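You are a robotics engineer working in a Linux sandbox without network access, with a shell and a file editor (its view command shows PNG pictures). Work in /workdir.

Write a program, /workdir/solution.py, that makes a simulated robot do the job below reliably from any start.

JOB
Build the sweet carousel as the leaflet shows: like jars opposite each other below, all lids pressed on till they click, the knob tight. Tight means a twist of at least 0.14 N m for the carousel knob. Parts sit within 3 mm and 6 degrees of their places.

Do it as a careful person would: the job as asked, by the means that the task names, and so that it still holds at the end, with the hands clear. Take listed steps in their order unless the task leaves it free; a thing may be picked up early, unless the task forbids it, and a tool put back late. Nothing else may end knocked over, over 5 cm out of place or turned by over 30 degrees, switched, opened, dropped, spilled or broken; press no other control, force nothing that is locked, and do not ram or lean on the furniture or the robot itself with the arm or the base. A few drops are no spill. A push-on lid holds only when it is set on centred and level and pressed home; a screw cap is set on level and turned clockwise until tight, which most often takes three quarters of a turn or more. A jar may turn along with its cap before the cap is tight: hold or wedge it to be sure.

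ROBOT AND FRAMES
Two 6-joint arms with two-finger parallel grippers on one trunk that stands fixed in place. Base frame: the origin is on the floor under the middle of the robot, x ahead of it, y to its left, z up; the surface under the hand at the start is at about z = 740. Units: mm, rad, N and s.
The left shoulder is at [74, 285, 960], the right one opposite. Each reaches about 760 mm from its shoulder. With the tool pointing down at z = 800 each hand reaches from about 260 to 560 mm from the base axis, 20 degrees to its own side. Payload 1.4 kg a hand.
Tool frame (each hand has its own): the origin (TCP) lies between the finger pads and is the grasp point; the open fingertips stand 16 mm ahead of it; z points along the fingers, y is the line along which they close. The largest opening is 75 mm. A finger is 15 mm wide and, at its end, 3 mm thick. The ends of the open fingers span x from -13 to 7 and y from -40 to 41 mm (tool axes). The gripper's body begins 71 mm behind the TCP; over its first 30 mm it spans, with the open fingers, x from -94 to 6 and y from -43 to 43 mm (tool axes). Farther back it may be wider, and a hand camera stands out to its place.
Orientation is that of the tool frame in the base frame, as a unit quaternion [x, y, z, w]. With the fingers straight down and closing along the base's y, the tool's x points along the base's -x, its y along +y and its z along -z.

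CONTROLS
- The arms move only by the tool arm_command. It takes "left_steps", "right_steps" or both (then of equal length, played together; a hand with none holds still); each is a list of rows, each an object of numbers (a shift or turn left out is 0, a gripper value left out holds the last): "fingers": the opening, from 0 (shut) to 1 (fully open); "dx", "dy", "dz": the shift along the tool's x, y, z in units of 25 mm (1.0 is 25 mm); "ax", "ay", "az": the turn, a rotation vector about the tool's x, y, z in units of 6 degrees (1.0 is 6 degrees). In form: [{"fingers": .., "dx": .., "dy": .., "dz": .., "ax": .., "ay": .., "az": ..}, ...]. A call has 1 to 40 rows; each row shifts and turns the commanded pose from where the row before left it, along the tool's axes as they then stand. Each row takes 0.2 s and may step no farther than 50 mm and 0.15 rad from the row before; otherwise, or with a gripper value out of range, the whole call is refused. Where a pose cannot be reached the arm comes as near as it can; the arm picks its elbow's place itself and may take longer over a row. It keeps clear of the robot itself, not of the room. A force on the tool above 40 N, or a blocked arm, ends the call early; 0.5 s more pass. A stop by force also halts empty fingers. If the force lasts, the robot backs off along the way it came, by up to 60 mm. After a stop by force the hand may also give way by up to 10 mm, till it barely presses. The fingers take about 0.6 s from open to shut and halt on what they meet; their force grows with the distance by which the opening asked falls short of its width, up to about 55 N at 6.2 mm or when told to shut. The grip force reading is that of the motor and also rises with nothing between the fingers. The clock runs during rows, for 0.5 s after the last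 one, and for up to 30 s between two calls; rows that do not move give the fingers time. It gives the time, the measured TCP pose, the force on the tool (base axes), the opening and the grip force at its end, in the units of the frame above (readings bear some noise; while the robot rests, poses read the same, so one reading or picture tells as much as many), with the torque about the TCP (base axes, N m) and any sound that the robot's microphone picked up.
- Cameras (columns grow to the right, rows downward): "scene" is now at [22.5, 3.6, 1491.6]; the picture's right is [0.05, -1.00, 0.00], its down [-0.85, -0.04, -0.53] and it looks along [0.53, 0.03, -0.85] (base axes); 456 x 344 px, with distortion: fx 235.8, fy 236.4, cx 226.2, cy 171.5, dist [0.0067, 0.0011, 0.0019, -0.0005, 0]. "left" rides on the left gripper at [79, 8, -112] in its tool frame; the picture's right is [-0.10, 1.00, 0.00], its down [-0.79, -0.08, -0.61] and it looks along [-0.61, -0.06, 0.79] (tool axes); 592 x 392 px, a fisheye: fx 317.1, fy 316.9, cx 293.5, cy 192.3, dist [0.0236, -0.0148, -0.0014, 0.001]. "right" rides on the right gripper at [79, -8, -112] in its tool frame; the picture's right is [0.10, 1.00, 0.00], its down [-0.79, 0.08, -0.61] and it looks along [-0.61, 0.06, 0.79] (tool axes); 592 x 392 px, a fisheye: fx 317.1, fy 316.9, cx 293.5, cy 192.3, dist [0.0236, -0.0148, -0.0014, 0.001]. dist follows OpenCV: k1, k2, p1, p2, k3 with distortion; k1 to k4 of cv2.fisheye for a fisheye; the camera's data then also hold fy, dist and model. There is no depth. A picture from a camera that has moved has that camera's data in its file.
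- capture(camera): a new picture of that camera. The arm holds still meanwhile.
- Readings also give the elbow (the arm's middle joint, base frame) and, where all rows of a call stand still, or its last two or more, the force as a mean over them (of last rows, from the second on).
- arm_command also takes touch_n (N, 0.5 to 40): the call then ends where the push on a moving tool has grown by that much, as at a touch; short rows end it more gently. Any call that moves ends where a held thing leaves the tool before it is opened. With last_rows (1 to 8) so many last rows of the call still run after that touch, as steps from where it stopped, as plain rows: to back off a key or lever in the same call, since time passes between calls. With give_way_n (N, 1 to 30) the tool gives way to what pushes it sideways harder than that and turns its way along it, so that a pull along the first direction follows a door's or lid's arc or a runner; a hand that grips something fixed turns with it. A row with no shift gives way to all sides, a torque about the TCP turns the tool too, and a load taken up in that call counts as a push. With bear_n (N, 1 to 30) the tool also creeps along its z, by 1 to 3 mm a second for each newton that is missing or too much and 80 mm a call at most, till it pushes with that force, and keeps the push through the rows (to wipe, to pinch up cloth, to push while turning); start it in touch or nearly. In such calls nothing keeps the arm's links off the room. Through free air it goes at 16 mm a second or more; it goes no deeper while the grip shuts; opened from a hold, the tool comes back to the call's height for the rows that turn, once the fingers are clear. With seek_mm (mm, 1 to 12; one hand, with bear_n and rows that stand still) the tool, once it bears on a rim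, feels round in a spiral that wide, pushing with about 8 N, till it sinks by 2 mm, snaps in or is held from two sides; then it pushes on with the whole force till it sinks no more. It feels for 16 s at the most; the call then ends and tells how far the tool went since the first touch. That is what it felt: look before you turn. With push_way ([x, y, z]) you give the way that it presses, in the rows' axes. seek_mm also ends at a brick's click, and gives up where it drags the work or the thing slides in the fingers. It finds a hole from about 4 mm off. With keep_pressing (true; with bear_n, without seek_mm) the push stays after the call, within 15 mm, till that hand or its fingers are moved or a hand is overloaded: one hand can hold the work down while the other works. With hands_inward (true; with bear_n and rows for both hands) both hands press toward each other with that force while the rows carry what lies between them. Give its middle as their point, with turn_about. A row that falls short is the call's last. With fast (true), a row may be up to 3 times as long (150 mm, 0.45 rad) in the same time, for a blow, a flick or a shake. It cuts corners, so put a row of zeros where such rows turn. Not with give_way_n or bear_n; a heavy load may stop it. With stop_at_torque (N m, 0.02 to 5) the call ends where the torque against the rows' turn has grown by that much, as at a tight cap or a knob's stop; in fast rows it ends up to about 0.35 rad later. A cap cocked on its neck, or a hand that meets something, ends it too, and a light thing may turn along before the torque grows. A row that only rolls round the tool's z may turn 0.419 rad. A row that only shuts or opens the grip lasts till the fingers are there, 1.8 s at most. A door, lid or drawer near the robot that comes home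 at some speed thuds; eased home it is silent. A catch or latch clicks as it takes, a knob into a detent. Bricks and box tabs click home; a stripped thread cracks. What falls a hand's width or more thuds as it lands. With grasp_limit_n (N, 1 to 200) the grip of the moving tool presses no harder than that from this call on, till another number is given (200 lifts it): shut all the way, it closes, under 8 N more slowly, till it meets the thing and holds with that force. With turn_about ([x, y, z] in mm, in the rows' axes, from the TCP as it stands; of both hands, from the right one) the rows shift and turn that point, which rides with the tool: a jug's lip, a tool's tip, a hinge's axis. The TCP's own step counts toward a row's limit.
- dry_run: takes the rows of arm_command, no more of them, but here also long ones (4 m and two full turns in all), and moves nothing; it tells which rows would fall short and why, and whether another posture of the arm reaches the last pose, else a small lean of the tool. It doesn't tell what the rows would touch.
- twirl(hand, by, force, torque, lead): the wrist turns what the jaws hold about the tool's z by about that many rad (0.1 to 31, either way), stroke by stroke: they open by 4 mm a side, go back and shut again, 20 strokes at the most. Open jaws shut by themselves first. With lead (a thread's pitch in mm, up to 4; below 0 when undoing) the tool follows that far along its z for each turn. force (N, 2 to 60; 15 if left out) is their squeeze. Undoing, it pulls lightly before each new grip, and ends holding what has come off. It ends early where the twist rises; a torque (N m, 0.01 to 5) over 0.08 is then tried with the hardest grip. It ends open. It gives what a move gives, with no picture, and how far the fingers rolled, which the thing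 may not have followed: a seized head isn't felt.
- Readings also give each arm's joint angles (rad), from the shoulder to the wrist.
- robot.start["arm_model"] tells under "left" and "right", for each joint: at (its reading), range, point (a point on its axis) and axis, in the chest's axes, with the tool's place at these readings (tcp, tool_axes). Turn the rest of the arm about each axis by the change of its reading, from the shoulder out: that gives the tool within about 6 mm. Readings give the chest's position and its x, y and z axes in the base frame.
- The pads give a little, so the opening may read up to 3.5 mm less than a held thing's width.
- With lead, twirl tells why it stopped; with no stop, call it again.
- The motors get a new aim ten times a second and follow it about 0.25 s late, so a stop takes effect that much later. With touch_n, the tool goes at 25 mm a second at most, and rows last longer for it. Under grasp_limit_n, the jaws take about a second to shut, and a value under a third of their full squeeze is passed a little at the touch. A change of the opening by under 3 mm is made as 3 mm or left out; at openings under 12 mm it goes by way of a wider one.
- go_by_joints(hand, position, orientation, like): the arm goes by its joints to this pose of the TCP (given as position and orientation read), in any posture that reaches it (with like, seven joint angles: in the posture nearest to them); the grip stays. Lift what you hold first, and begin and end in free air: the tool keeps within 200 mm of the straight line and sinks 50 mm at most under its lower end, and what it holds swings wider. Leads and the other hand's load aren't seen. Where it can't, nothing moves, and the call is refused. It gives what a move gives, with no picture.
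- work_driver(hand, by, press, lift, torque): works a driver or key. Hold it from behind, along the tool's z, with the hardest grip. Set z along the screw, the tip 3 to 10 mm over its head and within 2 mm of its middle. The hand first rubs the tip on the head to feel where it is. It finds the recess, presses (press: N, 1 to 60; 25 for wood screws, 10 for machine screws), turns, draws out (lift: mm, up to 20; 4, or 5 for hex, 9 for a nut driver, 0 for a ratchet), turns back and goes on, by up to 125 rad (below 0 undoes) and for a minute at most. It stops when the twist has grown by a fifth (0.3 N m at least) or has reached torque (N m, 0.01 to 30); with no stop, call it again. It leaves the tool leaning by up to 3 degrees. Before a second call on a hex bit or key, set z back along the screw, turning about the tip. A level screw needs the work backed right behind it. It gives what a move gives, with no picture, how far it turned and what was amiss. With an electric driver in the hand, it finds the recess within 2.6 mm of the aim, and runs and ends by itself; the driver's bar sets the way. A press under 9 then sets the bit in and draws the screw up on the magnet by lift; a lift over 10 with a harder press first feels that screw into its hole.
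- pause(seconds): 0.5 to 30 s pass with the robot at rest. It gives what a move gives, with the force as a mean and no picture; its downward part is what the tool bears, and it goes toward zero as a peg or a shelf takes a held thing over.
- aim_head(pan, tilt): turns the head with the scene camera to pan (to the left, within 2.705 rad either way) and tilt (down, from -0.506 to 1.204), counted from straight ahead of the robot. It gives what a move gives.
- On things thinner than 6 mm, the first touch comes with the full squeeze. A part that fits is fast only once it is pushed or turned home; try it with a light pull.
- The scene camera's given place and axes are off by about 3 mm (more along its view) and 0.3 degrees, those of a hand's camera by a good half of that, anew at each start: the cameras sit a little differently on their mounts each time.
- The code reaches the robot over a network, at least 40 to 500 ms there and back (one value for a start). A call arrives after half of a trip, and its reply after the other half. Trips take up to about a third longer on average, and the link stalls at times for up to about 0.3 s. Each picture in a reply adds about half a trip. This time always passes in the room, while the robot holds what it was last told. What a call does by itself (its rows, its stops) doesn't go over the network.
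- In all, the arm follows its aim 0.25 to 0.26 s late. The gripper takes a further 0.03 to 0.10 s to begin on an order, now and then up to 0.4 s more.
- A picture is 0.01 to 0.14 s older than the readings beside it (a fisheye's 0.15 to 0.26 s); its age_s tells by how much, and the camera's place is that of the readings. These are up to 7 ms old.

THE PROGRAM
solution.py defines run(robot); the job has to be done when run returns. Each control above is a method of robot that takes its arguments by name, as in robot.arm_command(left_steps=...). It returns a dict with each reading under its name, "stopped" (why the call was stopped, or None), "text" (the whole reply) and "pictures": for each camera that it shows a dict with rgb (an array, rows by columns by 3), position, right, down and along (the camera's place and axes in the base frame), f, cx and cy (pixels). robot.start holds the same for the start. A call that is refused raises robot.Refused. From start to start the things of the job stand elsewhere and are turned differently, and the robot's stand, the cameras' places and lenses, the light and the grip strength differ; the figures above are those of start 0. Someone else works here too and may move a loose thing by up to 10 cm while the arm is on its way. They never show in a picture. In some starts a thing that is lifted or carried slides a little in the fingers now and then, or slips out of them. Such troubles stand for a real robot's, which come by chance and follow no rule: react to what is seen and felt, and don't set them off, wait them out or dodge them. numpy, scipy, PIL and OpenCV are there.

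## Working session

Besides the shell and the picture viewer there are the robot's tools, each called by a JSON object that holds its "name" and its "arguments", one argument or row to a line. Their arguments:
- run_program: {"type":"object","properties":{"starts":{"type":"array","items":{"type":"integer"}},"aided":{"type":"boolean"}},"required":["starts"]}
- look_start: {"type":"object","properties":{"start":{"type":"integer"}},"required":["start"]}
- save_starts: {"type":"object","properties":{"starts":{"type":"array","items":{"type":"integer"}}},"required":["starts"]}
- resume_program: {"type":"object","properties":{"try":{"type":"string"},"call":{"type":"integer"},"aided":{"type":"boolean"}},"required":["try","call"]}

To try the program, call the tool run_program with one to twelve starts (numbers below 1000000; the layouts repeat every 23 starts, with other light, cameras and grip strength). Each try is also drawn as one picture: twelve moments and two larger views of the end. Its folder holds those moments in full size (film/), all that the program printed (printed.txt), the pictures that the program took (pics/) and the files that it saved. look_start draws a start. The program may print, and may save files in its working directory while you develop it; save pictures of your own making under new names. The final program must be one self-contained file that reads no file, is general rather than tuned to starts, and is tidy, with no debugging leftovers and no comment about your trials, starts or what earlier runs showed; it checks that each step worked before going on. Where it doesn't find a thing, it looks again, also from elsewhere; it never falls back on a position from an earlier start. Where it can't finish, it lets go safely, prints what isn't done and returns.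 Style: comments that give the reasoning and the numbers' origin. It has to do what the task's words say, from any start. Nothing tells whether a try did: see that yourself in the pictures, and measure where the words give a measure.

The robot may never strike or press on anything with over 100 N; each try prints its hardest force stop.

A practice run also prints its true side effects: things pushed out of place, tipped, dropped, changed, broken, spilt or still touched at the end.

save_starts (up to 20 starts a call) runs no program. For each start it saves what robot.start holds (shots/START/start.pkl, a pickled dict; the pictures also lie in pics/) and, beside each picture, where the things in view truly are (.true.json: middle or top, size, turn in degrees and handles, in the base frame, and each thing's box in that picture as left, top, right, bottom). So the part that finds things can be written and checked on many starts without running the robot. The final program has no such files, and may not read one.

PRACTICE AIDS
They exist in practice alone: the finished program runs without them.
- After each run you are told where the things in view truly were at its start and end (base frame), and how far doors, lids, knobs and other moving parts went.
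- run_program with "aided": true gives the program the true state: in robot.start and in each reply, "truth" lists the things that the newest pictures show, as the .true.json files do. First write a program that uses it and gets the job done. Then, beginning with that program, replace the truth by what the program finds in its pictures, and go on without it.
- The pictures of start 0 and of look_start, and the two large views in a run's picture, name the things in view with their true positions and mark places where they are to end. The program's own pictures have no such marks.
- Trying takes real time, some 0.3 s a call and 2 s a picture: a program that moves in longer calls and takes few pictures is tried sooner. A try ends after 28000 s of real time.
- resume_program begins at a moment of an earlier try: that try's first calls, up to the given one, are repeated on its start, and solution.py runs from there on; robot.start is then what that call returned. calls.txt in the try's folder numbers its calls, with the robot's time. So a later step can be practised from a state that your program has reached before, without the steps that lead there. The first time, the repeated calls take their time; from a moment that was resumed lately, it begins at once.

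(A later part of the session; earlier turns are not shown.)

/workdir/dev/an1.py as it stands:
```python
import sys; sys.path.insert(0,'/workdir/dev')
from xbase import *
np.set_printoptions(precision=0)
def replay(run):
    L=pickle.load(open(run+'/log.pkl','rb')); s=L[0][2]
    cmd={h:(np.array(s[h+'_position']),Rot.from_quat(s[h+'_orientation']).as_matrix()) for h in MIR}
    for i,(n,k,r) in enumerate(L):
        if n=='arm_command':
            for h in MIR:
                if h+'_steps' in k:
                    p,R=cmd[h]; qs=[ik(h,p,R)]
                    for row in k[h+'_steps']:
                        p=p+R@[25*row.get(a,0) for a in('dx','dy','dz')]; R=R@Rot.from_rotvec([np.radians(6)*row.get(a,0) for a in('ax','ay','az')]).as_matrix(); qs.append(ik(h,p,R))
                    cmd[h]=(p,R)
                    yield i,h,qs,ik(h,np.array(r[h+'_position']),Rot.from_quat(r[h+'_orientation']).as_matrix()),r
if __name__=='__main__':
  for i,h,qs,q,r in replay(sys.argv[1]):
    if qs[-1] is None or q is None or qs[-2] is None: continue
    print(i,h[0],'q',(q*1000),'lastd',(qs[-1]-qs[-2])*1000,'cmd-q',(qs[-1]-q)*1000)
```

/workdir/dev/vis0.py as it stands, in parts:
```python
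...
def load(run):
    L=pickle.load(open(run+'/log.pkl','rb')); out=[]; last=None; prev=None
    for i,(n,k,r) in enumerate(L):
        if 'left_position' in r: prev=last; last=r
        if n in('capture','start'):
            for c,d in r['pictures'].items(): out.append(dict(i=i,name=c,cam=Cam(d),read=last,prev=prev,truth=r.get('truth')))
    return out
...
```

```bash
cd /workdir; ls; ls dev runs; cat dev/xbase.py; cat dev/vis0.py
```

```text
crops.py
dev
lay.py
mont.py
pics
runs
shots
solution.py
start0
stats.py
up.py
v
dev:
an1.py
an2.py
an3.py
ba.py
kinfit.py
vis0.py
x1.py
x2.py
x3.py
xbase.py

runs:
002_start1
004_start0
005_start0
006_start0
007_start0
import numpy as np, pickle, time, cv2
from scipy.spatial.transform import Rotation as Rot
np.set_printoptions(suppress=True,precision=2,linewidth=200)
def Ry(a): c,s=np.cos(a),np.sin(a); return np.array([[c,0,s],[0,1,0],[-s,0,c]])
def Rz(a): c,s=np.cos(a),np.sin(a); return np.array([[c,-s,0],[s,c,0],[0,0,1]])
def Rx(a): c,s=np.cos(a),np.sin(a); return np.array([[1,0,0],[0,c,-s],[0,s,c]])
MIR={'left':-1,'right':1}
QLO=np.array([-2.58,-1.535,0.035,-1.535,0.035,-2.059]);QHI=np.array([3.02,2.059,3.054,1.535,3.106,2.059])
def fk(h,q):
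    m=MIR[h]
    p=np.array([60,-300*m,960.]); R=Rz(m*q[0])
    p=p+R@[20.2,0,0]; R=R@Ry(q[1])
    p=p+R@[0,0,263.9]; R=R@Ry(q[2])
    p=p+R@[-60,0,244.7]; R=R@Ry(q[3])
    p=p+R@[0,0,71.8]; R=R@Rx(m*(q[4]-np.pi/2))@Rz(m*q[5])
    return p+R@[43.9,0,168.5],R
def ik(h,p,R):
    m=MIR[h]
    w=np.asarray(p,float)-R@[43.9,0,168.5]-[60,-300*m,960.]
    q1=np.arctan2(w[1],w[0]); A=Rz(-q1)@R
    a=np.arcsin(-A[1,2]); phi=np.arctan2(A[0,2],A[2,2])%(2*np.pi); b=np.arctan2(A[1,0],A[1,1])
    r=np.hypot(w[0],w[1])-20.2-71.8*np.sin(phi); z=w[2]-71.8*np.cos(phi)
    L1,L2=263.9,np.hypot(60,244.7); c=(r*r+z*z-L1*L1-L2*L2)/(2*L1*L2)
    if abs(c)>1: return None
    e=np.arccos(c); q2=np.arctan2(r,z)-np.arctan2(L2*np.sin(e),L1+L2*np.cos(e)); q3=e+np.arctan2(60,244.7)
    q=np.array([m*q1,q2,q3,phi-q2-q3,m*a+np.pi/2,m*b])
    return q if (q>QLO).all() and (q<QHI).all() else None
def ori(heading,lean,roll=0):
    return Rz(heading)@Ry(np.pi-lean)@Rz(roll)
def rows_to(p0,R0,p1,R1,step=30,astep=0.1):
    rv=Rot.from_matrix(R0.T@R1).as_rotvec()
    n=int(max(1,np.ceil(np.linalg.norm(p1-p0)/step),np.ceil(np.linalg.norm(rv)/astep)))
    rows=[];R=R0.copy()
    for i in range(n):
        d=R.T@(p1-p0)/n/25; a=rv/n/np.radians(6)
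        rows.append(dict(dx=d[0],dy=d[1],dz=d[2],ax=a[0],ay=a[1],az=a[2]))
        R=R@Rot.from_rotvec(rv/n).as_matrix()
    return [{k:float(v) for k,v in r.items()} for r in rows]
class X:
    def __init__(s,robot):
        s.r=robot; s.last=robot.start; s.LOG=[('start',None,robot.start)]
        s.cmd={h:(np.array(s.last[h+'_position']),Rot.from_quat(s.last[h+'_orientation']).as_matrix()) for h in MIR}
        s.truth=robot.start.get('truth')
    def pose(s,h): return np.array(s.last[h+'_position']),Rot.from_quat(s.last[h+'_orientation']).as_matrix()
    def call(s,name,**k):
        r=getattr(s.r,name)(**k)
        if 'left_position' in r: s.last=r
        s.LOG.append((name,k,r)); return r
    def rep(s,h,tag=''):
        r=s.last; p,R=s.cmd[h]; pm,Rm=s.pose(h)
        print(len(s.LOG)-1,tag,h,'t',r['time'],'p',pm,'err',pm-p,np.degrees(Rot.from_matrix(Rm@R.T).as_rotvec()),'F',r[h+'_force'],'w',r[h+'_gripper_width'],r[h+'_gripper_force'],r['stopped'],[l for l in r['text'].split('\n') if not l.startswith(('left','right','chest','head','time'))])
    def go(s,h,p,R=None,step=35,astep=0.12,fingers=None,wait=0,**k):
        p=np.array(p,float); R=s.cmd[h][1] if R is None else R
        rows=rows_to(*s.cmd[h],p,R,step,astep)+[{'dx':0.0} for _ in range(wait)]
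        if fingers is not None: rows[0]['fingers']=fingers
        for i in range(0,len(rows),40):
            r=s.call('arm_command',**{h+'_steps':rows[i:i+40]},**k)
            if r['stopped']: break
        s.cmd[h]=(p,R); s.rep(h,'go')
        if r['stopped']: s.cmd[h]=s.pose(h)
        return r
    def grip(s,h,f,**k):
        r=s.call('arm_command',**{h+'_steps':[{'fingers':f},{'dx':0.0}]},**k); s.rep(h,'grip'); return r
    def pic(s,c): return s.call('capture',camera=c)['pictures'][c]
    def save(s): pickle.dump(s.LOG,open('log.pkl','wb'))
    def find(s,n): return [np.array(t['centre']) for t in s.truth if t['name']==n]
def heading(h,p): return np.arctan2(p[1]+300*MIR[h],p[0]-60)
import sys; sys.path.insert(0,'/workdir/dev')
from xbase import *
class Cam:
    def __init__(s,d):
        s.d=d; s.p=np.array(d['position'],float); R=np.array([d['right'],d['down'],d['along']],float).T
        u,_,v=np.linalg.svd(R); s.R=u@v
        s.f=np.array([d['f'],d['fy']]); s.c=np.array([d['cx'],d['cy']]); s.k=np.array(d['dist']); s.fish=d['model']=='fisheye'
        s.img=d['rgb'].astype(np.float32)
    def pc(s,X):
        if s.fish:
            r=np.hypot(X[...,0],X[...,1])+1e-9; t=np.arctan2(r,X[...,2]); t2=t*t; k=s.k
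            return X[...,:2]*(t*(1+t2*(k[0]+t2*(k[1]+t2*(k[2]+t2*k[3]))))/r)[...,None]*s.f+s.c
        x=X[...,0]/X[...,2]; y=X[...,1]/X[...,2]; r2=x*x+y*y; k=s.k; g=1+r2*(k[0]+r2*(k[1]+r2*k[4]))
        return np.stack([x*g+2*k[2]*x*y+k[3]*(r2+2*x*x),y*g+k[2]*(r2+2*y*y)+2*k[3]*x*y],-1)*s.f+s.c
    def proj(s,P): return s.pc((np.asarray(P,float)-s.p)@s.R)
    def rayc(s,uv):
        m=(np.asarray(uv,float)-s.c)/s.f
        if s.fish:
            rd=np.linalg.norm(m,axis=-1)+1e-9; t=rd.copy(); k=s.k
            for i in range(8): t2=t*t; t=rd/(1+t2*(k[0]+t2*(k[1]+t2*(k[2]+t2*k[3]))))
            return np.concatenate([m*(np.sin(t)/rd)[...,None],np.cos(t)[...,None]],-1)
        X=np.concatenate([m,np.ones(m.shape[:-1]+(1,))],-1)
        for i in range(6): X[...,:2]+=m-(s.pc(X)-s.c)/s.f
        return X/np.linalg.norm(X,axis=-1,keepdims=True)
    def ray(s,uv): return s.rayc(uv)@s.R.T
    def hit(s,uv,z):
        d=s.ray(uv); return s.p+d*((z-s.p[2])/d[...,2])[...,None]
def load(run):
    L=pickle.load(open(run+'/log.pkl','rb')); out=[]; last=None; prev=None
    for i,(n,k,r) in enumerate(L):
        if 'left_position' in r: prev=last; last=r
        if n in('capture','start'):
            for c,d in r['pictures'].items(): out.append(dict(i=i,name=c,cam=Cam(d),read=last,prev=prev,truth=r.get('truth')))
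    return out
if __name__=='__main__':
    V=load('runs/005_start0'); ims=[]
    for v in V:
        if v['i'] in (4,6,8,22,44,49,55,63,69):
            c=v['cam']; im=c.d['rgb'][...,::-1].copy()
            for t in v['truth']:
                a=np.linspace(0,6.3,40); P=np.array(t['centre'])+np.c_[np.cos(a),np.sin(a),0*a]*t['size'][0]/2; P[:,2]=t['foot_top_z'][1] if t['size'][0]<100 else 748
                cv2.polylines(im,[(c.proj(P)*16).astype(np.int32)],False,(255,255,0),1,cv2.LINE_AA,4)
            ims.append(cv2.resize(im,(592,392)))
    cv2.imwrite('v/a.png',np.vstack([np.hstack(ims[i:i+3]) for i in (0,3,6)]))
```

```bash
cd /workdir; cat dev/ba.py; cat dev/an3.py; cat up.py mont.py crops.py
```

```text
# offline: joint fit of camera poses, part places and part dimensions
import sys; sys.path.insert(0,'/workdir/dev')
from vis0 import *
import scipy.sparse as sp, scipy.sparse.linalg as spl
CH={'light':(1/3,1/3,1/3),'dark':(-1/3,-1/3,-1/3),'red':(1,-1,0),'blue':(-1,0,1),'yellow':(.5,.5,-1),'green':(-.5,1,-.5),'purple':(0,-1,1),'brass':(1,0,-1),'redl':(1,0,0)}
CN=list(CH)
S={'wl':dict(r=22,h=15,rc=21.5,hc=14.7),'bl':dict(r=19,h=14),'wa':dict(r=15.8,h=8,rh=5.8,rc=15.5),
   'lt':dict(r=98,h=12,rhub=13,rh=5.6,R=64,rp=28,hp=12,top=30),'st':dict(r=82,h=12,rhub=13,rh=5.6,R=52,rp=24,hp=12,top=60),
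   'sl':dict(r=10.8,h=75,rh=5.8),'kn':dict(r=14,z0=14,z1=26,rs=8.5),'lj':dict(r=27,z0=18,z1=37),'mj':dict(r=23,z0=14,z1=30),'ft':dict(r=75,h=4)}
KIND={'carousel foot':('ft','dark'),'nylon washer':('wa','light'),'large carousel tier':('lt','red'),'small carousel tier':('st','red'),'lemon drop jar':('lj','yellow'),'grape drop jar':('lj','purple'),'mint drop jar':('mj','green'),'spindle sleeve':('sl','light'),'large jar lid':('wl','light'),'bl':('bl','blue'),'kn':('kn','brass')}
Z=np.array([0,0,1.])
def outline(k,ch,s,e,spin=0):
    out=[]
    def ring(r,z,mode,ch,n=36,c=(0,0)):
        a=(np.arange(n)+.5)*2*np.pi/n; u=np.c_[np.cos(a),np.sin(a),0*a]; P=u*r+[c[0],c[1],z]; v=e-P; v/=np.linalg.norm(v,axis=1)[:,None]
        f=(v*u).sum(1); up=v[:,2]
        if mode=='top': ok=(f<-.05)&(up>0)|(f>.05)&(up<0); O=u+Z
        elif mode=='bot': ok=(f>.12)&(up>0)|(f<-.05)&(up<0); O=u-Z
        elif mode=='crease': ok=(f>.2)&(up>.15); O=u
        elif mode=='all': ok=up>.2; O=u
        elif mode=='hole': ok=up>.25; O=-u
        elif mode=='lo': ok=f>.2; O=0*u-Z
        elif mode=='hi': ok=f>.2; O=0*u+Z
        out.append((P,np.c_[-u[:,1],u[:,0],0*a],O,ok,np.full(n,CN.index(ch))))
    def wall(r,z0,z1,ch,n=3):
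        d=np.hypot(e[0],e[1]); b=np.arctan2(e[1],e[0]); g=np.arccos(min(r/d,1))
        for a in(b+g,b-g):
            u=np.array([np.cos(a),np.sin(a),0]); P=u*r+np.outer(z0+(np.arange(n)+1)/(n+1)*(z1-z0),Z)
            out.append((P,np.tile(Z,(n,1)),np.tile(u,(n,1)),np.full(n,d>2*r),np.full(n,CN.index(ch))))
    if k=='wl': ring(s['r'],s['h'],'top',ch); ring(s['rc'],s['hc'],'crease',ch)
    if k=='bl': ring(s['r'],s['h'],'top',ch); ring(s['r'],0,'bot',ch); wall(s['r'],0,s['h'],ch,2)
    if k=='wa': ring(s['r'],s['h'],'top',ch); ring(s['rc'],s['h'],'crease',ch); ring(s['rh'],s['h'],'hole',ch,16)
    if k=='sl': ring(s['r'],s['h'],'all',ch,24); ring(s['rh'],s['h'],'hole',ch,16)
    if k=='kn': ring(s['r'],s['z1'],'top',ch); ring(s['r'],s['z0'],'bot',ch); wall(s['r'],s['z0'],s['z1'],ch,2)
    if k in('lj','mj'): ring(s['r'],s['z0'],'lo',ch); ring(s['r'],s['z1'],'hi',ch); wall(s['r'],s['z0'],s['z1'],ch,3)
    if k=='ft': ring(s['r'],s['h'],'top',ch,72); ring(s['r'],0,'bot',ch,72)
    if k in('lt','st'):
        ring(s['r'],s['h'],'top',ch,90); ring(s['r'],0,'bot',ch,90); ring(s['rh'],s['top'],'hole','redl',12)
        n=4 if k=='lt' else 3
        for i in range(n): a=spin+i*2*np.pi/n; ring(s['rp'],s['hp'],'hole','redl',24,(s['R']*np.cos(a),s['R']*np.sin(a)))
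    return [np.concatenate(x) for x in zip(*out)]
def gripmask(v):
    c=v['cam']; m=np.zeros(c.img.shape[:2],np.uint8); h=v['name']
    if h=='scene': return m
    p=np.array(v['read'][h+'_position']); R=Rot.from_quat(v['read'][h+'_orientation']).as_matrix(); w=v['read'][h+'_gripper_width']/2
    for sg in(1,-1):
        P=np.array([(7,0,16),(7,3,16),(-4,0,16),(7,23,-55),(7,23,-70),(7,0,-70),(-70,0,-62),(-70,23,-62)],float); P[:,1]=sg*(P[:,1]+w)
        cv2.fillConvexPoly(m,cv2.convexHull(c.proj(p+P@R.T).astype(np.int32)),1)
    P=np.array([(6,-50,-62),(6,50,-62),(6,50,-130),(6,-50,-130)],float); cv2.fillConvexPoly(m,cv2.convexHull(c.proj(p+P@R.T).astype(np.int32)),1)
    return cv2.dilate(m,np.ones((15,15),np.uint8))
def geom(v,o,s=None,dp=np.zeros(6),do=np.zeros(3)):
    c=v['cam']; p=v['p']+dp[:3]; R=Rot.from_rotvec(dp[3:]).as_matrix()@v['R']; b=np.array([o['x'][0]+do[0],o['x'][1]+do[1],740.])
    P,T,O,ok,ch=outline(o['k'],o['ch'],s or S[o['k']],p-b,o['x'][2]+do[2])
    X=(P+b-p)@R; return c.pc(X),X,T@R,O@R,ok,ch
def normals(v,o):
    c=v['cam']; uv,X,T,O,ok,ch=geom(v,o); t=c.pc(X+.1*T)-uv; t/=np.linalg.norm(t,axis=1)[:,None]+1e-12; n=np.c_[t[:,1],-t[:,0]]
    n*=np.sign(((c.pc(X+.1*O)-uv)*n).sum(1))[:,None]
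    H,W=v['mask'].shape; ok=ok&(X[:,2]>20)&(uv[:,0]>4)&(uv[:,0]<W-5)&(uv[:,1]>4)&(uv[:,1]<H-5)
    i=np.clip(uv,0,[W-1,H-1]).astype(int); ok&=v['mask'][i[:,1],i[:,0]]==0
    return uv,n,ok,ch
CHM=np.array([CH[k] for k in CN],np.float32)
def prof(v,uv,n,ch,rad):
    t=np.arange(-rad-1,rad+1.01,.5); tn=np.c_[-n[:,1],n[:,0]]; pr=0
    for a in(-1,0,1):
        q=(uv[:,None]+t[None,:,None]*n[:,None]+a*tn[:,None]).astype(np.float32)
        pr=pr+cv2.remap(v['cam'].img,q[...,0],q[...,1],cv2.INTER_CUBIC,borderMode=cv2.BORDER_REPLICATE)
    pr=(pr*CHM[ch][:,None]).sum(2)/3; g=pr[:,:-4]-pr[:,4:]+pr[:,1:-3]-pr[:,3:-1]; t=t[2:-2]
    i=np.argmax(g*np.exp(-.5*(t/rad)**2),1); i=np.clip(i,1,len(t)-2); r=np.arange(len(i))
    for _ in range(2): i=np.clip(i+(g[r,i+1]>g[r,i])-(g[r,i-1]>g[r,i])*1,1,len(t)-2)
    a,b,c=g[r,i-1],g[r,i],g[r,i+1]; den=np.minimum(a-2*b+c,-1e-3)
    return t[i]+.5*np.clip(.5*(a-c)/den,-1,1),np.where((b>=a)&(b>=c),b,0)
def coarse(v,o,rad):
    uv,n,ok,ch=normals(v,o)
    if ok.sum()<10: return None
    img=cv2.GaussianBlur(v['cam'].img,(0,0),1.5); sc=0
    gx=cv2.Sobel(img,cv2.CV_32F,1,0)/8; gy=cv2.Sobel(img,cv2.CV_32F,0,1)/8
    gx=cv2.copyMakeBorder(gx,rad,rad,rad,rad,0); gy=cv2.copyMakeBorder(gy,rad,rad,rad,rad,0)
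    for (u,w),m,c in zip(np.round(uv[ok]).astype(int),n[ok],ch[ok]):
        g=-(gx[w:w+2*rad+1,u:u+2*rad+1]@CHM[c]*m[0]+gy[w:w+2*rad+1,u:u+2*rad+1]@CHM[c]*m[1]); sc=sc+np.tanh(g/12)
    j=np.unravel_index(sc.argmax(),sc.shape); return np.array([j[1],j[0]])-rad,sc.max()/ok.sum(),uv[ok].mean(0)
def init_pose(v,objs):
    from scipy.optimize import least_squares
    for rad in(34,10):
        ob=[]
        for o in objs:
            if o['k'] in('sl','kn') or o.get('new'): continue
            r=coarse(v,o,rad)
            if r and r[1]>.3:
                uv,X,T,O,ok,ch=geom(v,o); ok=normals(v,o)[2]; P=X[ok].mean(0)@v['R'].T+v['p']; ob.append((P,v['cam'].pc(X[ok].mean(0))+r[0]))
        if len(ob)<2: return False
        P=np.array([a for a,b in ob]); U=np.array([b for a,b in ob])
        f=lambda d:np.r_[(v['cam'].pc((P-v['p']-d[:3])@(Rot.from_rotvec(d[3:]/300).as_matrix()@v['R']))-U).ravel(),d/15]
        d=np.zeros(6)
        for fs in(10,4,2): d=least_squares(f,d,loss='cauchy',f_scale=fs).x
        v['p']=v['p']+d[:3]; v['R']=Rot.from_rotvec(d[3:]/300).as_matrix()@v['R']
    return True
def solve(V,OBJ,rad,free):
    idx={};n=0
    for i,v in enumerate(V): idx['v',i]=n;n+=6
    for i,o in enumerate(OBJ): idx['o',i]=n;n+=3
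    for k in free: idx[k]=n;n+=1
    H=np.zeros((n,n));g=np.zeros(n); st={}
    for i,v in enumerate(V):
        v['M']=[]
        for j in v['objs']:
            o=OBJ[j]; uv,nm,ok,ch=normals(v,o)
            if ok.sum()<8: continue
            r,a=prof(v,uv[ok],nm[ok],ch[ok],rad); w=np.clip(a/np.maximum(np.median(a),25),0,1)**2*(a>10)/(1+(r/(rad/4))**2)**2/.5**2
            cols=[];J=[]
            def add(c,u,eps): cols.append(c);J.append(((u[0]-uv)*nm).sum(1)[ok]/eps)
            for q in range(6): e=np.zeros(6);e[q]=eps=.05 if q<3 else 2e-4; add(idx['v',i]+q,geom(v,o,dp=e),eps)
            for q in range(3): e=np.zeros(3);e[q]=eps=.05 if q<2 else 1e-3; add(idx['o',j]+q,geom(v,o,do=e),eps)
            for k in free:
                if k[0]==o['k']: s=dict(S[k[0]]); s[k[1]]+=.05; add(idx[k],geom(v,o,s),.05)
            J=np.array(J).T; H[np.ix_(cols,cols)]+=J.T@(J*w[:,None]); g[cols]+=J.T@(w*r); st.setdefault(o['k'],[]).append(r[a>10]); v['M'].append((uv[ok],nm[ok],r,w))
        k=idx['v',i]; v['H']=H[k:k+6,k:k+6].copy(); H[range(k,k+6),range(k,k+6)]+=[1e-2]*3+[1e2]*3
    for j,o in enumerate(OBJ):
        k=idx['o',j]; H[k+2,k+2]+=10
        for q in(0,1):
            w=1e-3 if o.get('new') else 1/.3**2; H[k+q,k+q]+=w; g[k+q]+=w*(o['x0'][q]-o['x'][q])
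    for k in free: H[idx[k],idx[k]]+=1
    d=np.linalg.solve(H,g)
    for i,v in enumerate(V): k=idx['v',i]; v['p']=v['p']+d[k:k+3]; v['R']=Rot.from_rotvec(d[k+3:k+6]).as_matrix()@v['R']
    for j,o in enumerate(OBJ): k=idx['o',j]; o['x']=o['x']+d[k:k+3]
    for k in free: S[k[0]][k[1]]+=d[idx[k]]
    return {k:round(float(np.median(abs(np.concatenate(r)))),2) for k,r in st.items()}
def draw(v,OBJ,sc=1.0):
    im=cv2.resize(v['cam'].d['rgb'][...,::-1],None,fx=sc,fy=sc,interpolation=cv2.INTER_CUBIC)
    for j in v['objs']:
        uv,n,ok,ch=normals(v,OBJ[j])
        for u in uv[ok]: cv2.circle(im,tuple(np.round(((u+.5)*sc-.5)*16).astype(int)),12,(255,255,0),-1,cv2.LINE_AA,4)
    return im
def setup(V,extra):
    OBJ=[];keys={}
    for v in V:
        v['p']=v['cam'].p.copy(); v['R']=v['cam'].R.copy(); v['mask']=gripmask(v); v['objs']=[]
        for t in v['truth']+extra:
            key=(t['name'],tuple(t['centre']))
            if key not in keys:
                k,ch=KIND[t['name']]; keys[key]=len(OBJ); x=np.array([*t['centre'][:2],np.radians(t.get('yaw',0))],float); OBJ.append(dict(k=k,ch=ch,x=x,x0=x.copy(),new=k in('bl','kn')))
            v['objs'].append(keys[key])
    return OBJ
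if __name__=='__main__':
    V=[v for v in load('runs/005_start0') if v['name']!='scene']
    sc=[v for v in load('runs/005_start0') if v['name']=='scene'][1]['cam']
    ex=[dict(name='bl',centre=list(sc.hit(np.array(u)/[592/456,392/344],754))) for u in [(294,220),(355.5,247),(409.5,216)]]+[dict(name='kn',centre=list(sc.hit(np.array((362,268.5))/[592/456,392/344],760)))]
    print(ex); OBJ=setup(V,ex)
    V=[v for v in V if init_pose(v,[OBJ[j] for j in v['objs']])]
    for j,o in enumerate(OBJ):
        if o['k'] in('lt','st'):
            v=[v for v in V if v['i']==(49 if o['k']=='lt' else 55)][0]; best=[]
            for a in np.arange(0,2.1,.03): o['x'][2]=a; best.append((coarse(v,o,3)[1],a))
            print(o['k'],np.degrees(o['x0'][2]),np.degrees(max(best)[1])); o['x'][2]=max(best)[1]
    fixed={('wl','h'),('wa','h'),('sl','h'),('lt','top'),('st','top')}
    free=[(k,q) for k in S for q in S[k] if (k,q) not in fixed]
    for rad in(8,8,6,6,5,4,4,3,3,3,3): print(solve(V,OBJ,rad,free))
    for k in S: print(k,{q:round(float(x),2) for q,x in S[k].items()})
    for o in OBJ: print(o['k'],o['x'],o['x']-o['x0'])
    pickle.dump((V,OBJ,S),open('/tmp/ba0.pkl','wb'))
    ims=[draw(v,OBJ,1.5) for v in V if v['i'] in(8,14,28,51)]
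    cv2.imwrite('v/a.png',np.vstack([np.hstack(ims[i:i+2]) for i in (0,2)]))
from ba import *
from an1 import replay
np.set_printoptions(precision=2)
def frames(h,q):
    m=MIR[h]; F=[]
    p=np.array([60,-300*m,960.]); R=np.eye(3); F.append((p,R,m*Z)); R=Rz(m*q[0])
    p=p+R@[20.2,0,0]; F.append((p,R,R[:,1])); R=R@Ry(q[1])
    p=p+R@[0,0,263.9]; F.append((p,R,R[:,1])); R=R@Ry(q[2])
    p=p+R@[-60,0,244.7]; F.append((p,R,R[:,1])); R=R@Ry(q[3])
    p=p+R@[0,0,71.8]; F.append((p,R,m*R[:,0])); R=R@Rx(m*(q[4]-np.pi/2))
    F.append((p,R,m*R[:,2])); R=R@Rz(m*q[5]); F.append((p+R@[43.9,0,168.5],R,None))
    return F
def gtorque(F):
    c=[(F[1][0]+F[2][0])/2,(F[2][0]+F[3][0])/2,F[3][0]+F[4][1]@[-20,0,50],F[4][0]+F[5][1]@[0,0,30],F[4][0]+F[5][1]@[0,0,80]]; ms=[1.47,.98,.47,.4,.7]
    return np.array([0]+[sum(np.cross(c[k]-F[j][0],-9.81e-3*ms[k]*Z)@F[j][2] for k in range(j-1,5)) for j in range(1,6)])
def basis(h,q,pc,sg,use):
    F=frames(h,q); B=[];N=[];P=[]
    tw=lambda p,a:np.r_[np.cross(a,pc-p),a]
    tg=gtorque(F)
    for j in range(6):
        p,R,a=F[j]
        B.append(tw(p,a));N.append(f'off{j+1}');P.append(.03)
        if 'g' in use and j in(1,2,3,4): B.append(tw(p,a)*tg[j]);N.append(f'g{j+1}');P.append(.02)
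        if 'b' in use: B.append(tw(p,a)*sg[j]);N.append(f'b{j+1}');P.append(.004)
        if 's' in use: B.append(tw(p,a)*(q[j]-[0,.4,1.8,.7,1.57,0][j]));N.append(f's{j+1}');P.append(.01)
        if 'h' in use:
            for fn in(np.sin,np.cos): B.append(tw(p,a)*fn(q[j]));N.append(f'h{fn.__name__[0]}{j+1}');P.append(.01)
    for j in range(7):
        p,R,a=F[j]
        for k in range(3):
            if ('r' in use or ('R' in use and j in(0,6))) and (a is None or abs(R[:,k]@a)<.5): B.append(tw(p,R[:,k]));N.append(f'r{j}{"xyz"[k]}');P.append(.01)
            if 't' in use or j==6 or ('T' in use and j==0): B.append(np.r_[R[:,k],0,0,0]);N.append(f't{j}{"xyz"[k]}');P.append(1.5)
    return np.array(B).T,N,np.array(P)
def data(V,run):
    SG={}; cur={h:np.zeros(6) for h in MIR}
    for i,h,qs,q,r in replay(run):
        qs=[x for x in qs if x is not None]
        for a,b in zip(qs,qs[1:]): cur[h]=np.clip(cur[h]+(b-a)/.01,-1,1)
        SG[i+1]=cur[h].copy()
    D={h:[] for h in MIR}
    for v in V:
        h=v['name']; p=np.array(v['read'][h+'_position']); R=Rot.from_quat(v['read'][h+'_orientation']).as_matrix(); c=v['cam']; q=ik(h,p,R)
        if q is None: continue
        y=np.r_[v['p']-c.p,Rot.from_matrix(v['R']@c.R.T).as_rotvec()]; C=4*np.linalg.inv(v['H']+1e-6*np.eye(6))+np.diag([.2]*3+[.001]*3)**2
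        D[h].append((q,c.p,SG.get(v['i'],np.zeros(6)),y,C,p,v['i']))
    return D
def fit(h,D,use,show=False):
    Bs=[basis(h,d[0],d[1],d[2],use) for d in D]; N,P=Bs[0][1:]
    Hs=[b[0].T@np.linalg.solve(d[4],b[0]) for b,d in zip(Bs,D)]; gs=[b[0].T@np.linalg.solve(d[4],d[3]) for b,d in zip(Bs,D)]
    H=sum(Hs)+np.diag(P**-2.); g=sum(gs); x=np.linalg.solve(H,g); E=[]
    for k,d in enumerate(D):
        r=d[3]-Bs[k][0]@np.linalg.solve(H-Hs[k],g-gs[k]); E.append(np.r_[r[:3]+np.cross(r[3:],d[5]-d[1]),np.degrees(r[3:])])
    r=[d[3]-b[0]@x for b,d in zip(Bs,D)]
    ev=sum(a@np.linalg.solve(d[4],a) for a,d in zip(r,D))+((x/P)**2).sum()+np.linalg.slogdet(H*np.outer(P,P))[1]
    print(h,use.ljust(7),'LOO rms',np.sqrt((np.array(E)**2).mean(0)),'-2logev %.0f'%ev)
    if show:
        sd=np.sqrt(np.diag(np.linalg.inv(H))); print('  ',' '.join('%s=%.1f(%.1f)'%(n,a*(1 if n[0]=='t' else 1e3),s*(1 if n[0]=='t' else 1e3)) for n,a,s in zip(N,x,sd)))
    return E
if __name__=='__main__':
    V,OBJ,S=pickle.load(open('/tmp/ba0.pkl','rb')); D=data(V,'runs/005_start0')
    for h in MIR:
        for use in['','g','gR','gRT','gr','grt','grtb','grts','grth','grtbh','grtbs','gh','ghb','ghbRT']: fit(h,D[h],use,use in('grtbh',))
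import sys, cv2
# up.py in out scale [x0 y0 x1 y1]
im=cv2.imread(sys.argv[1]); s=float(sys.argv[3])
if len(sys.argv)>4:
    x0,y0,x1,y1=map(int,sys.argv[4:8]); im=im[y0:y1,x0:x1]
cv2.imwrite(sys.argv[2],cv2.resize(im,None,fx=s,fy=s,interpolation=cv2.INTER_CUBIC))
import sys, cv2, numpy as np
# mont.py out cols scale files...
out=sys.argv[1]; cols=int(sys.argv[2]); s=float(sys.argv[3])
ims=[]
for f in sys.argv[4:]:
    im=cv2.imread(f); im=cv2.resize(im,None,fx=s,fy=s,interpolation=cv2.INTER_CUBIC if s>1 else cv2.INTER_AREA)
    cv2.putText(im,f[-34:],(3,12),0,0.4,(0,255,255),1); ims.append(im)
h=max(i.shape[0] for i in ims); w=max(i.shape[1] for i in ims)
rows=(len(ims)+cols-1)//cols
M=np.zeros((rows*h,cols*w,3),np.uint8)
for k,i in enumerate(ims): M[k//cols*h:k//cols*h+i.shape[0],k%cols*w:k%cols*w+i.shape[1]]=i
cv2.imwrite(out,M)
import sys,cv2,numpy as np
# crops.py out cols size  file:cx:cy:half ...   (shown turned by 180 deg if F=1)
import os
out=sys.argv[1]; cols=int(sys.argv[2]); S=int(sys.argv[3]); ims=[]
for a in sys.argv[4:]:
    f,cx,cy,h=a.split(':'); im=cv2.imread(f); cx,cy,h=int(cx),int(cy),int(h)
    im=cv2.copyMakeBorder(im,200,200,200,200,0)[cy-h+200:cy+h+200,cx-h+200:cx+h+200]
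    if os.environ.get('F'): im=im[::-1,::-1]
    ims.append(cv2.resize(im,(S,S),interpolation=cv2.INTER_CUBIC))
while len(ims)%cols: ims.append(np.zeros((S,S,3),np.uint8))
cv2.imwrite(out,np.vstack([np.hstack(ims[i:i+cols]) for i in range(0,len(ims),cols)]))
```

View /workdir/start0/pics/000_scene.png

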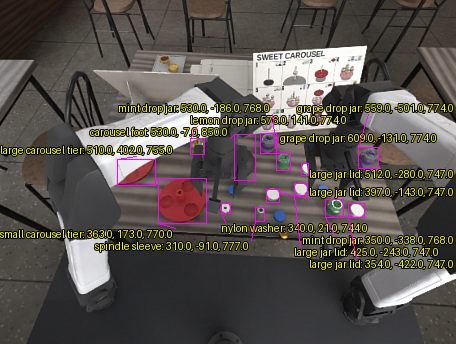

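```bash
cd /workdir; cat dev/x3.py; cat dev/an1.py; python - <<'E'
import pickle,numpy as np
L=pickle.load(open('runs/007_start0/log.pkl','rb'))
r=L[5][2]
print({k:v for k,v in r.items() if k not in('pictures','text','truth')})
L=pickle.load(open('runs/005_start0/log.pkl','rb'))
for n,k,r in L:
    if n=='capture' and k['camera']!='scene':
        print({a:b for a,b in r['pictures'][k['camera']].items() if a!='rgb'}); print(r['truth'][:3]); break
E
```

```text
def run(robot):
    x=X(robot); rng=np.random.default_rng(1); OUT=[]
    try:
        h='left'
        for p,lean in [([480,330,960],0.7),([380,330,860],0.3)]:
            x.go(h,p,ori(0.0,lean),wait=2); q0=ik(h,*x.cmd[h])
            amp=np.array([.012,.03,.03,.015,.015,.015])
            seq=[.2,.4,.6,.8,1,1.1,1.2,1.25,1.0,.6,.3,0,-.2,-.4,-.5,-.6,-.65,.5,.6,-.8,-.9,1.0,1.0]
            for s in seq:
                qc=q0+amp*s*np.array([1,1,-1,1,1,1]); pc,Rc=fk(h,qc)
                r=x.call('arm_command',left_steps=rows_to(*x.cmd[h],pc,Rc,8,.1)); x.cmd[h]=(pc,Rc)
                q=ik(h,*x.pose(h)); qj=np.delete(r[h+'_joint angles'],2)
                print(s,'cmd',((qc-q0)*1000).round(0),'q',((qj-q0)*1000).round(0),'e',((qc-qj)*1000).round(0),((qc-q)*1000).round(0),r[h+'_force'],r['time'])
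            r=x.call('pause',seconds=3); print('pause',((np.delete(r[h+'_joint angles'],2)-q0)*1000).round(0))
        x.go(h,[330,380,800],ori(0.0,0.6),fingers=0.0,wait=2)
        for z in (760,745,730,710,690,670,700,760):
            x.go(h,[330,380,z],step=8,wait=2); r=x.last; print('   e',((ik(h,*x.cmd[h])-np.delete(r[h+'_joint angles'],2))*1000).round(0),r[h+'_moment'])
        x.go(h,[330,380,720],step=5,touch_n=4)
        for i in range(2): x.go(h,x.cmd[h][0],wait=2)
        x.go(h,x.cmd[h][0]+[0,0,40],wait=2)
        x.go(h,x.cmd[h][0]-[0,0,35],wait=2)
        x.go(h,x.cmd[h][0],wait=14,bear_n=15)
        x.go(h,x.cmd[h][0],wait=2)
        x.go(h,x.cmd[h][0]+[0,0,40],wait=2)
    finally: x.save()
import sys; sys.path.insert(0,'/workdir/dev')
from xbase import *
np.set_printoptions(precision=0)
def replay(run):
    L=pickle.load(open(run+'/log.pkl','rb')); s=L[0][2]
    cmd={h:(np.array(s[h+'_position']),Rot.from_quat(s[h+'_orientation']).as_matrix()) for h in MIR}
    for i,(n,k,r) in enumerate(L):
        if n=='arm_command':
            for h in MIR:
                if h+'_steps' in k:
                    p,R=cmd[h]; qs=[ik(h,p,R)]
                    for row in k[h+'_steps']:
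                        p=p+R@[25*row.get(a,0) for a in('dx','dy','dz')]; R=R@Rot.from_rotvec([np.radians(6)*row.get(a,0) for a in('ax','ay','az')]).as_matrix(); qs.append(ik(h,p,R))
                    cmd[h]=(p,R)
                    yield i,h,qs,ik(h,np.array(r[h+'_position']),Rot.from_quat(r[h+'_orientation']).as_matrix()),r
if __name__=='__main__':
  for i,h,qs,q,r in replay(sys.argv[1]):
    if qs[-1] is None or q is None or qs[-2] is None: continue
    print(i,h[0],'q',(q*1000),'lastd',(qs[-1]-qs[-2])*1000,'cmd-q',(qs[-1]-q)*1000)
{'stopped': None, 'time': 8.1, 'left_position': [481.8, 329.5, 957.6], 'left_orientation': [-0.002, 0.942, 0.003, 0.336], 'left_force': [-0.9, 0.3, 1.1], 'left_moment': [-0.01, 0.05, -0.05], 'left_gripper_width': 75.0, 'left_gripper_force': 0.0, 'left_joint angles': [-0.08, 0.143, 0.0, 1.868, 0.447, 1.525, -0.061], 'left_elbow': [117.0, 305.0, 1221.0], 'right_position': [316.7, -235.5, 965.1], 'right_orientation': [0.0, 1.0, 0.004, 0.002], 'right_force': [0.5, -0.4, 0.0], 'right_moment': [0.0, -0.01, 0.02], 'right_gripper_width': 75.0, 'right_gripper_force': 0.1, 'right_joint angles': [0.208, 0.131, 0.0, 1.744, 1.26, 1.564, 0.208], 'right_elbow': [113.1, -288.8, 1222.0], "left joints allow a turn about the tool's z of": [2.094, -2.094], 'chest position': [-0.0, -0.0, 960.0], 'chest axes': [[1.0, 0.0, 0.0], [0.0, 1.0, 0.0], [0.0, 0.0, 1.0]], 'head pan, tilt': [0.051, 1.016]}
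{'position': array([ 275.1, -380.8, 1013.9]), 'right': array([0.2362, 0.9717, 0.0048]), 'down': array([ 0.7687, -0.1899,  0.6107]), 'along': array([ 0.5944, -0.1405, -0.7919]), 'f': 317.1, 'cx': 293.5, 'cy': 192.3, 'fy': 316.9, 'dist': array([ 0.0236, -0.0148, -0.0014,  0.001 ]), 'model': 'fisheye', 'age_s': 0.183}
[{'name': 'carousel foot', 'centre': [530.0, -7.0, 850.0], 'size': [150.0, 150.0, 221.0], 'yaw': -87.0, 'tilt': 0, 'foot_top_z': [740.0, 961.0]}, {'name': 'nylon washer', 'centre': [340.0, 21.0, 744.0], 'size': [32.0, 30.0, 8.0], 'yaw': 62.0, 'tilt': 0, 'foot_top_z': [740.0, 748.0]}, {'name': 'large carousel tier', 'centre': [510.0, 402.0, 755.0], 'size': [196.0, 196.0, 30.0], 'yaw': -21.0, 'tilt': 0, 'foot_top_z': [740.0, 770.0]}]
```

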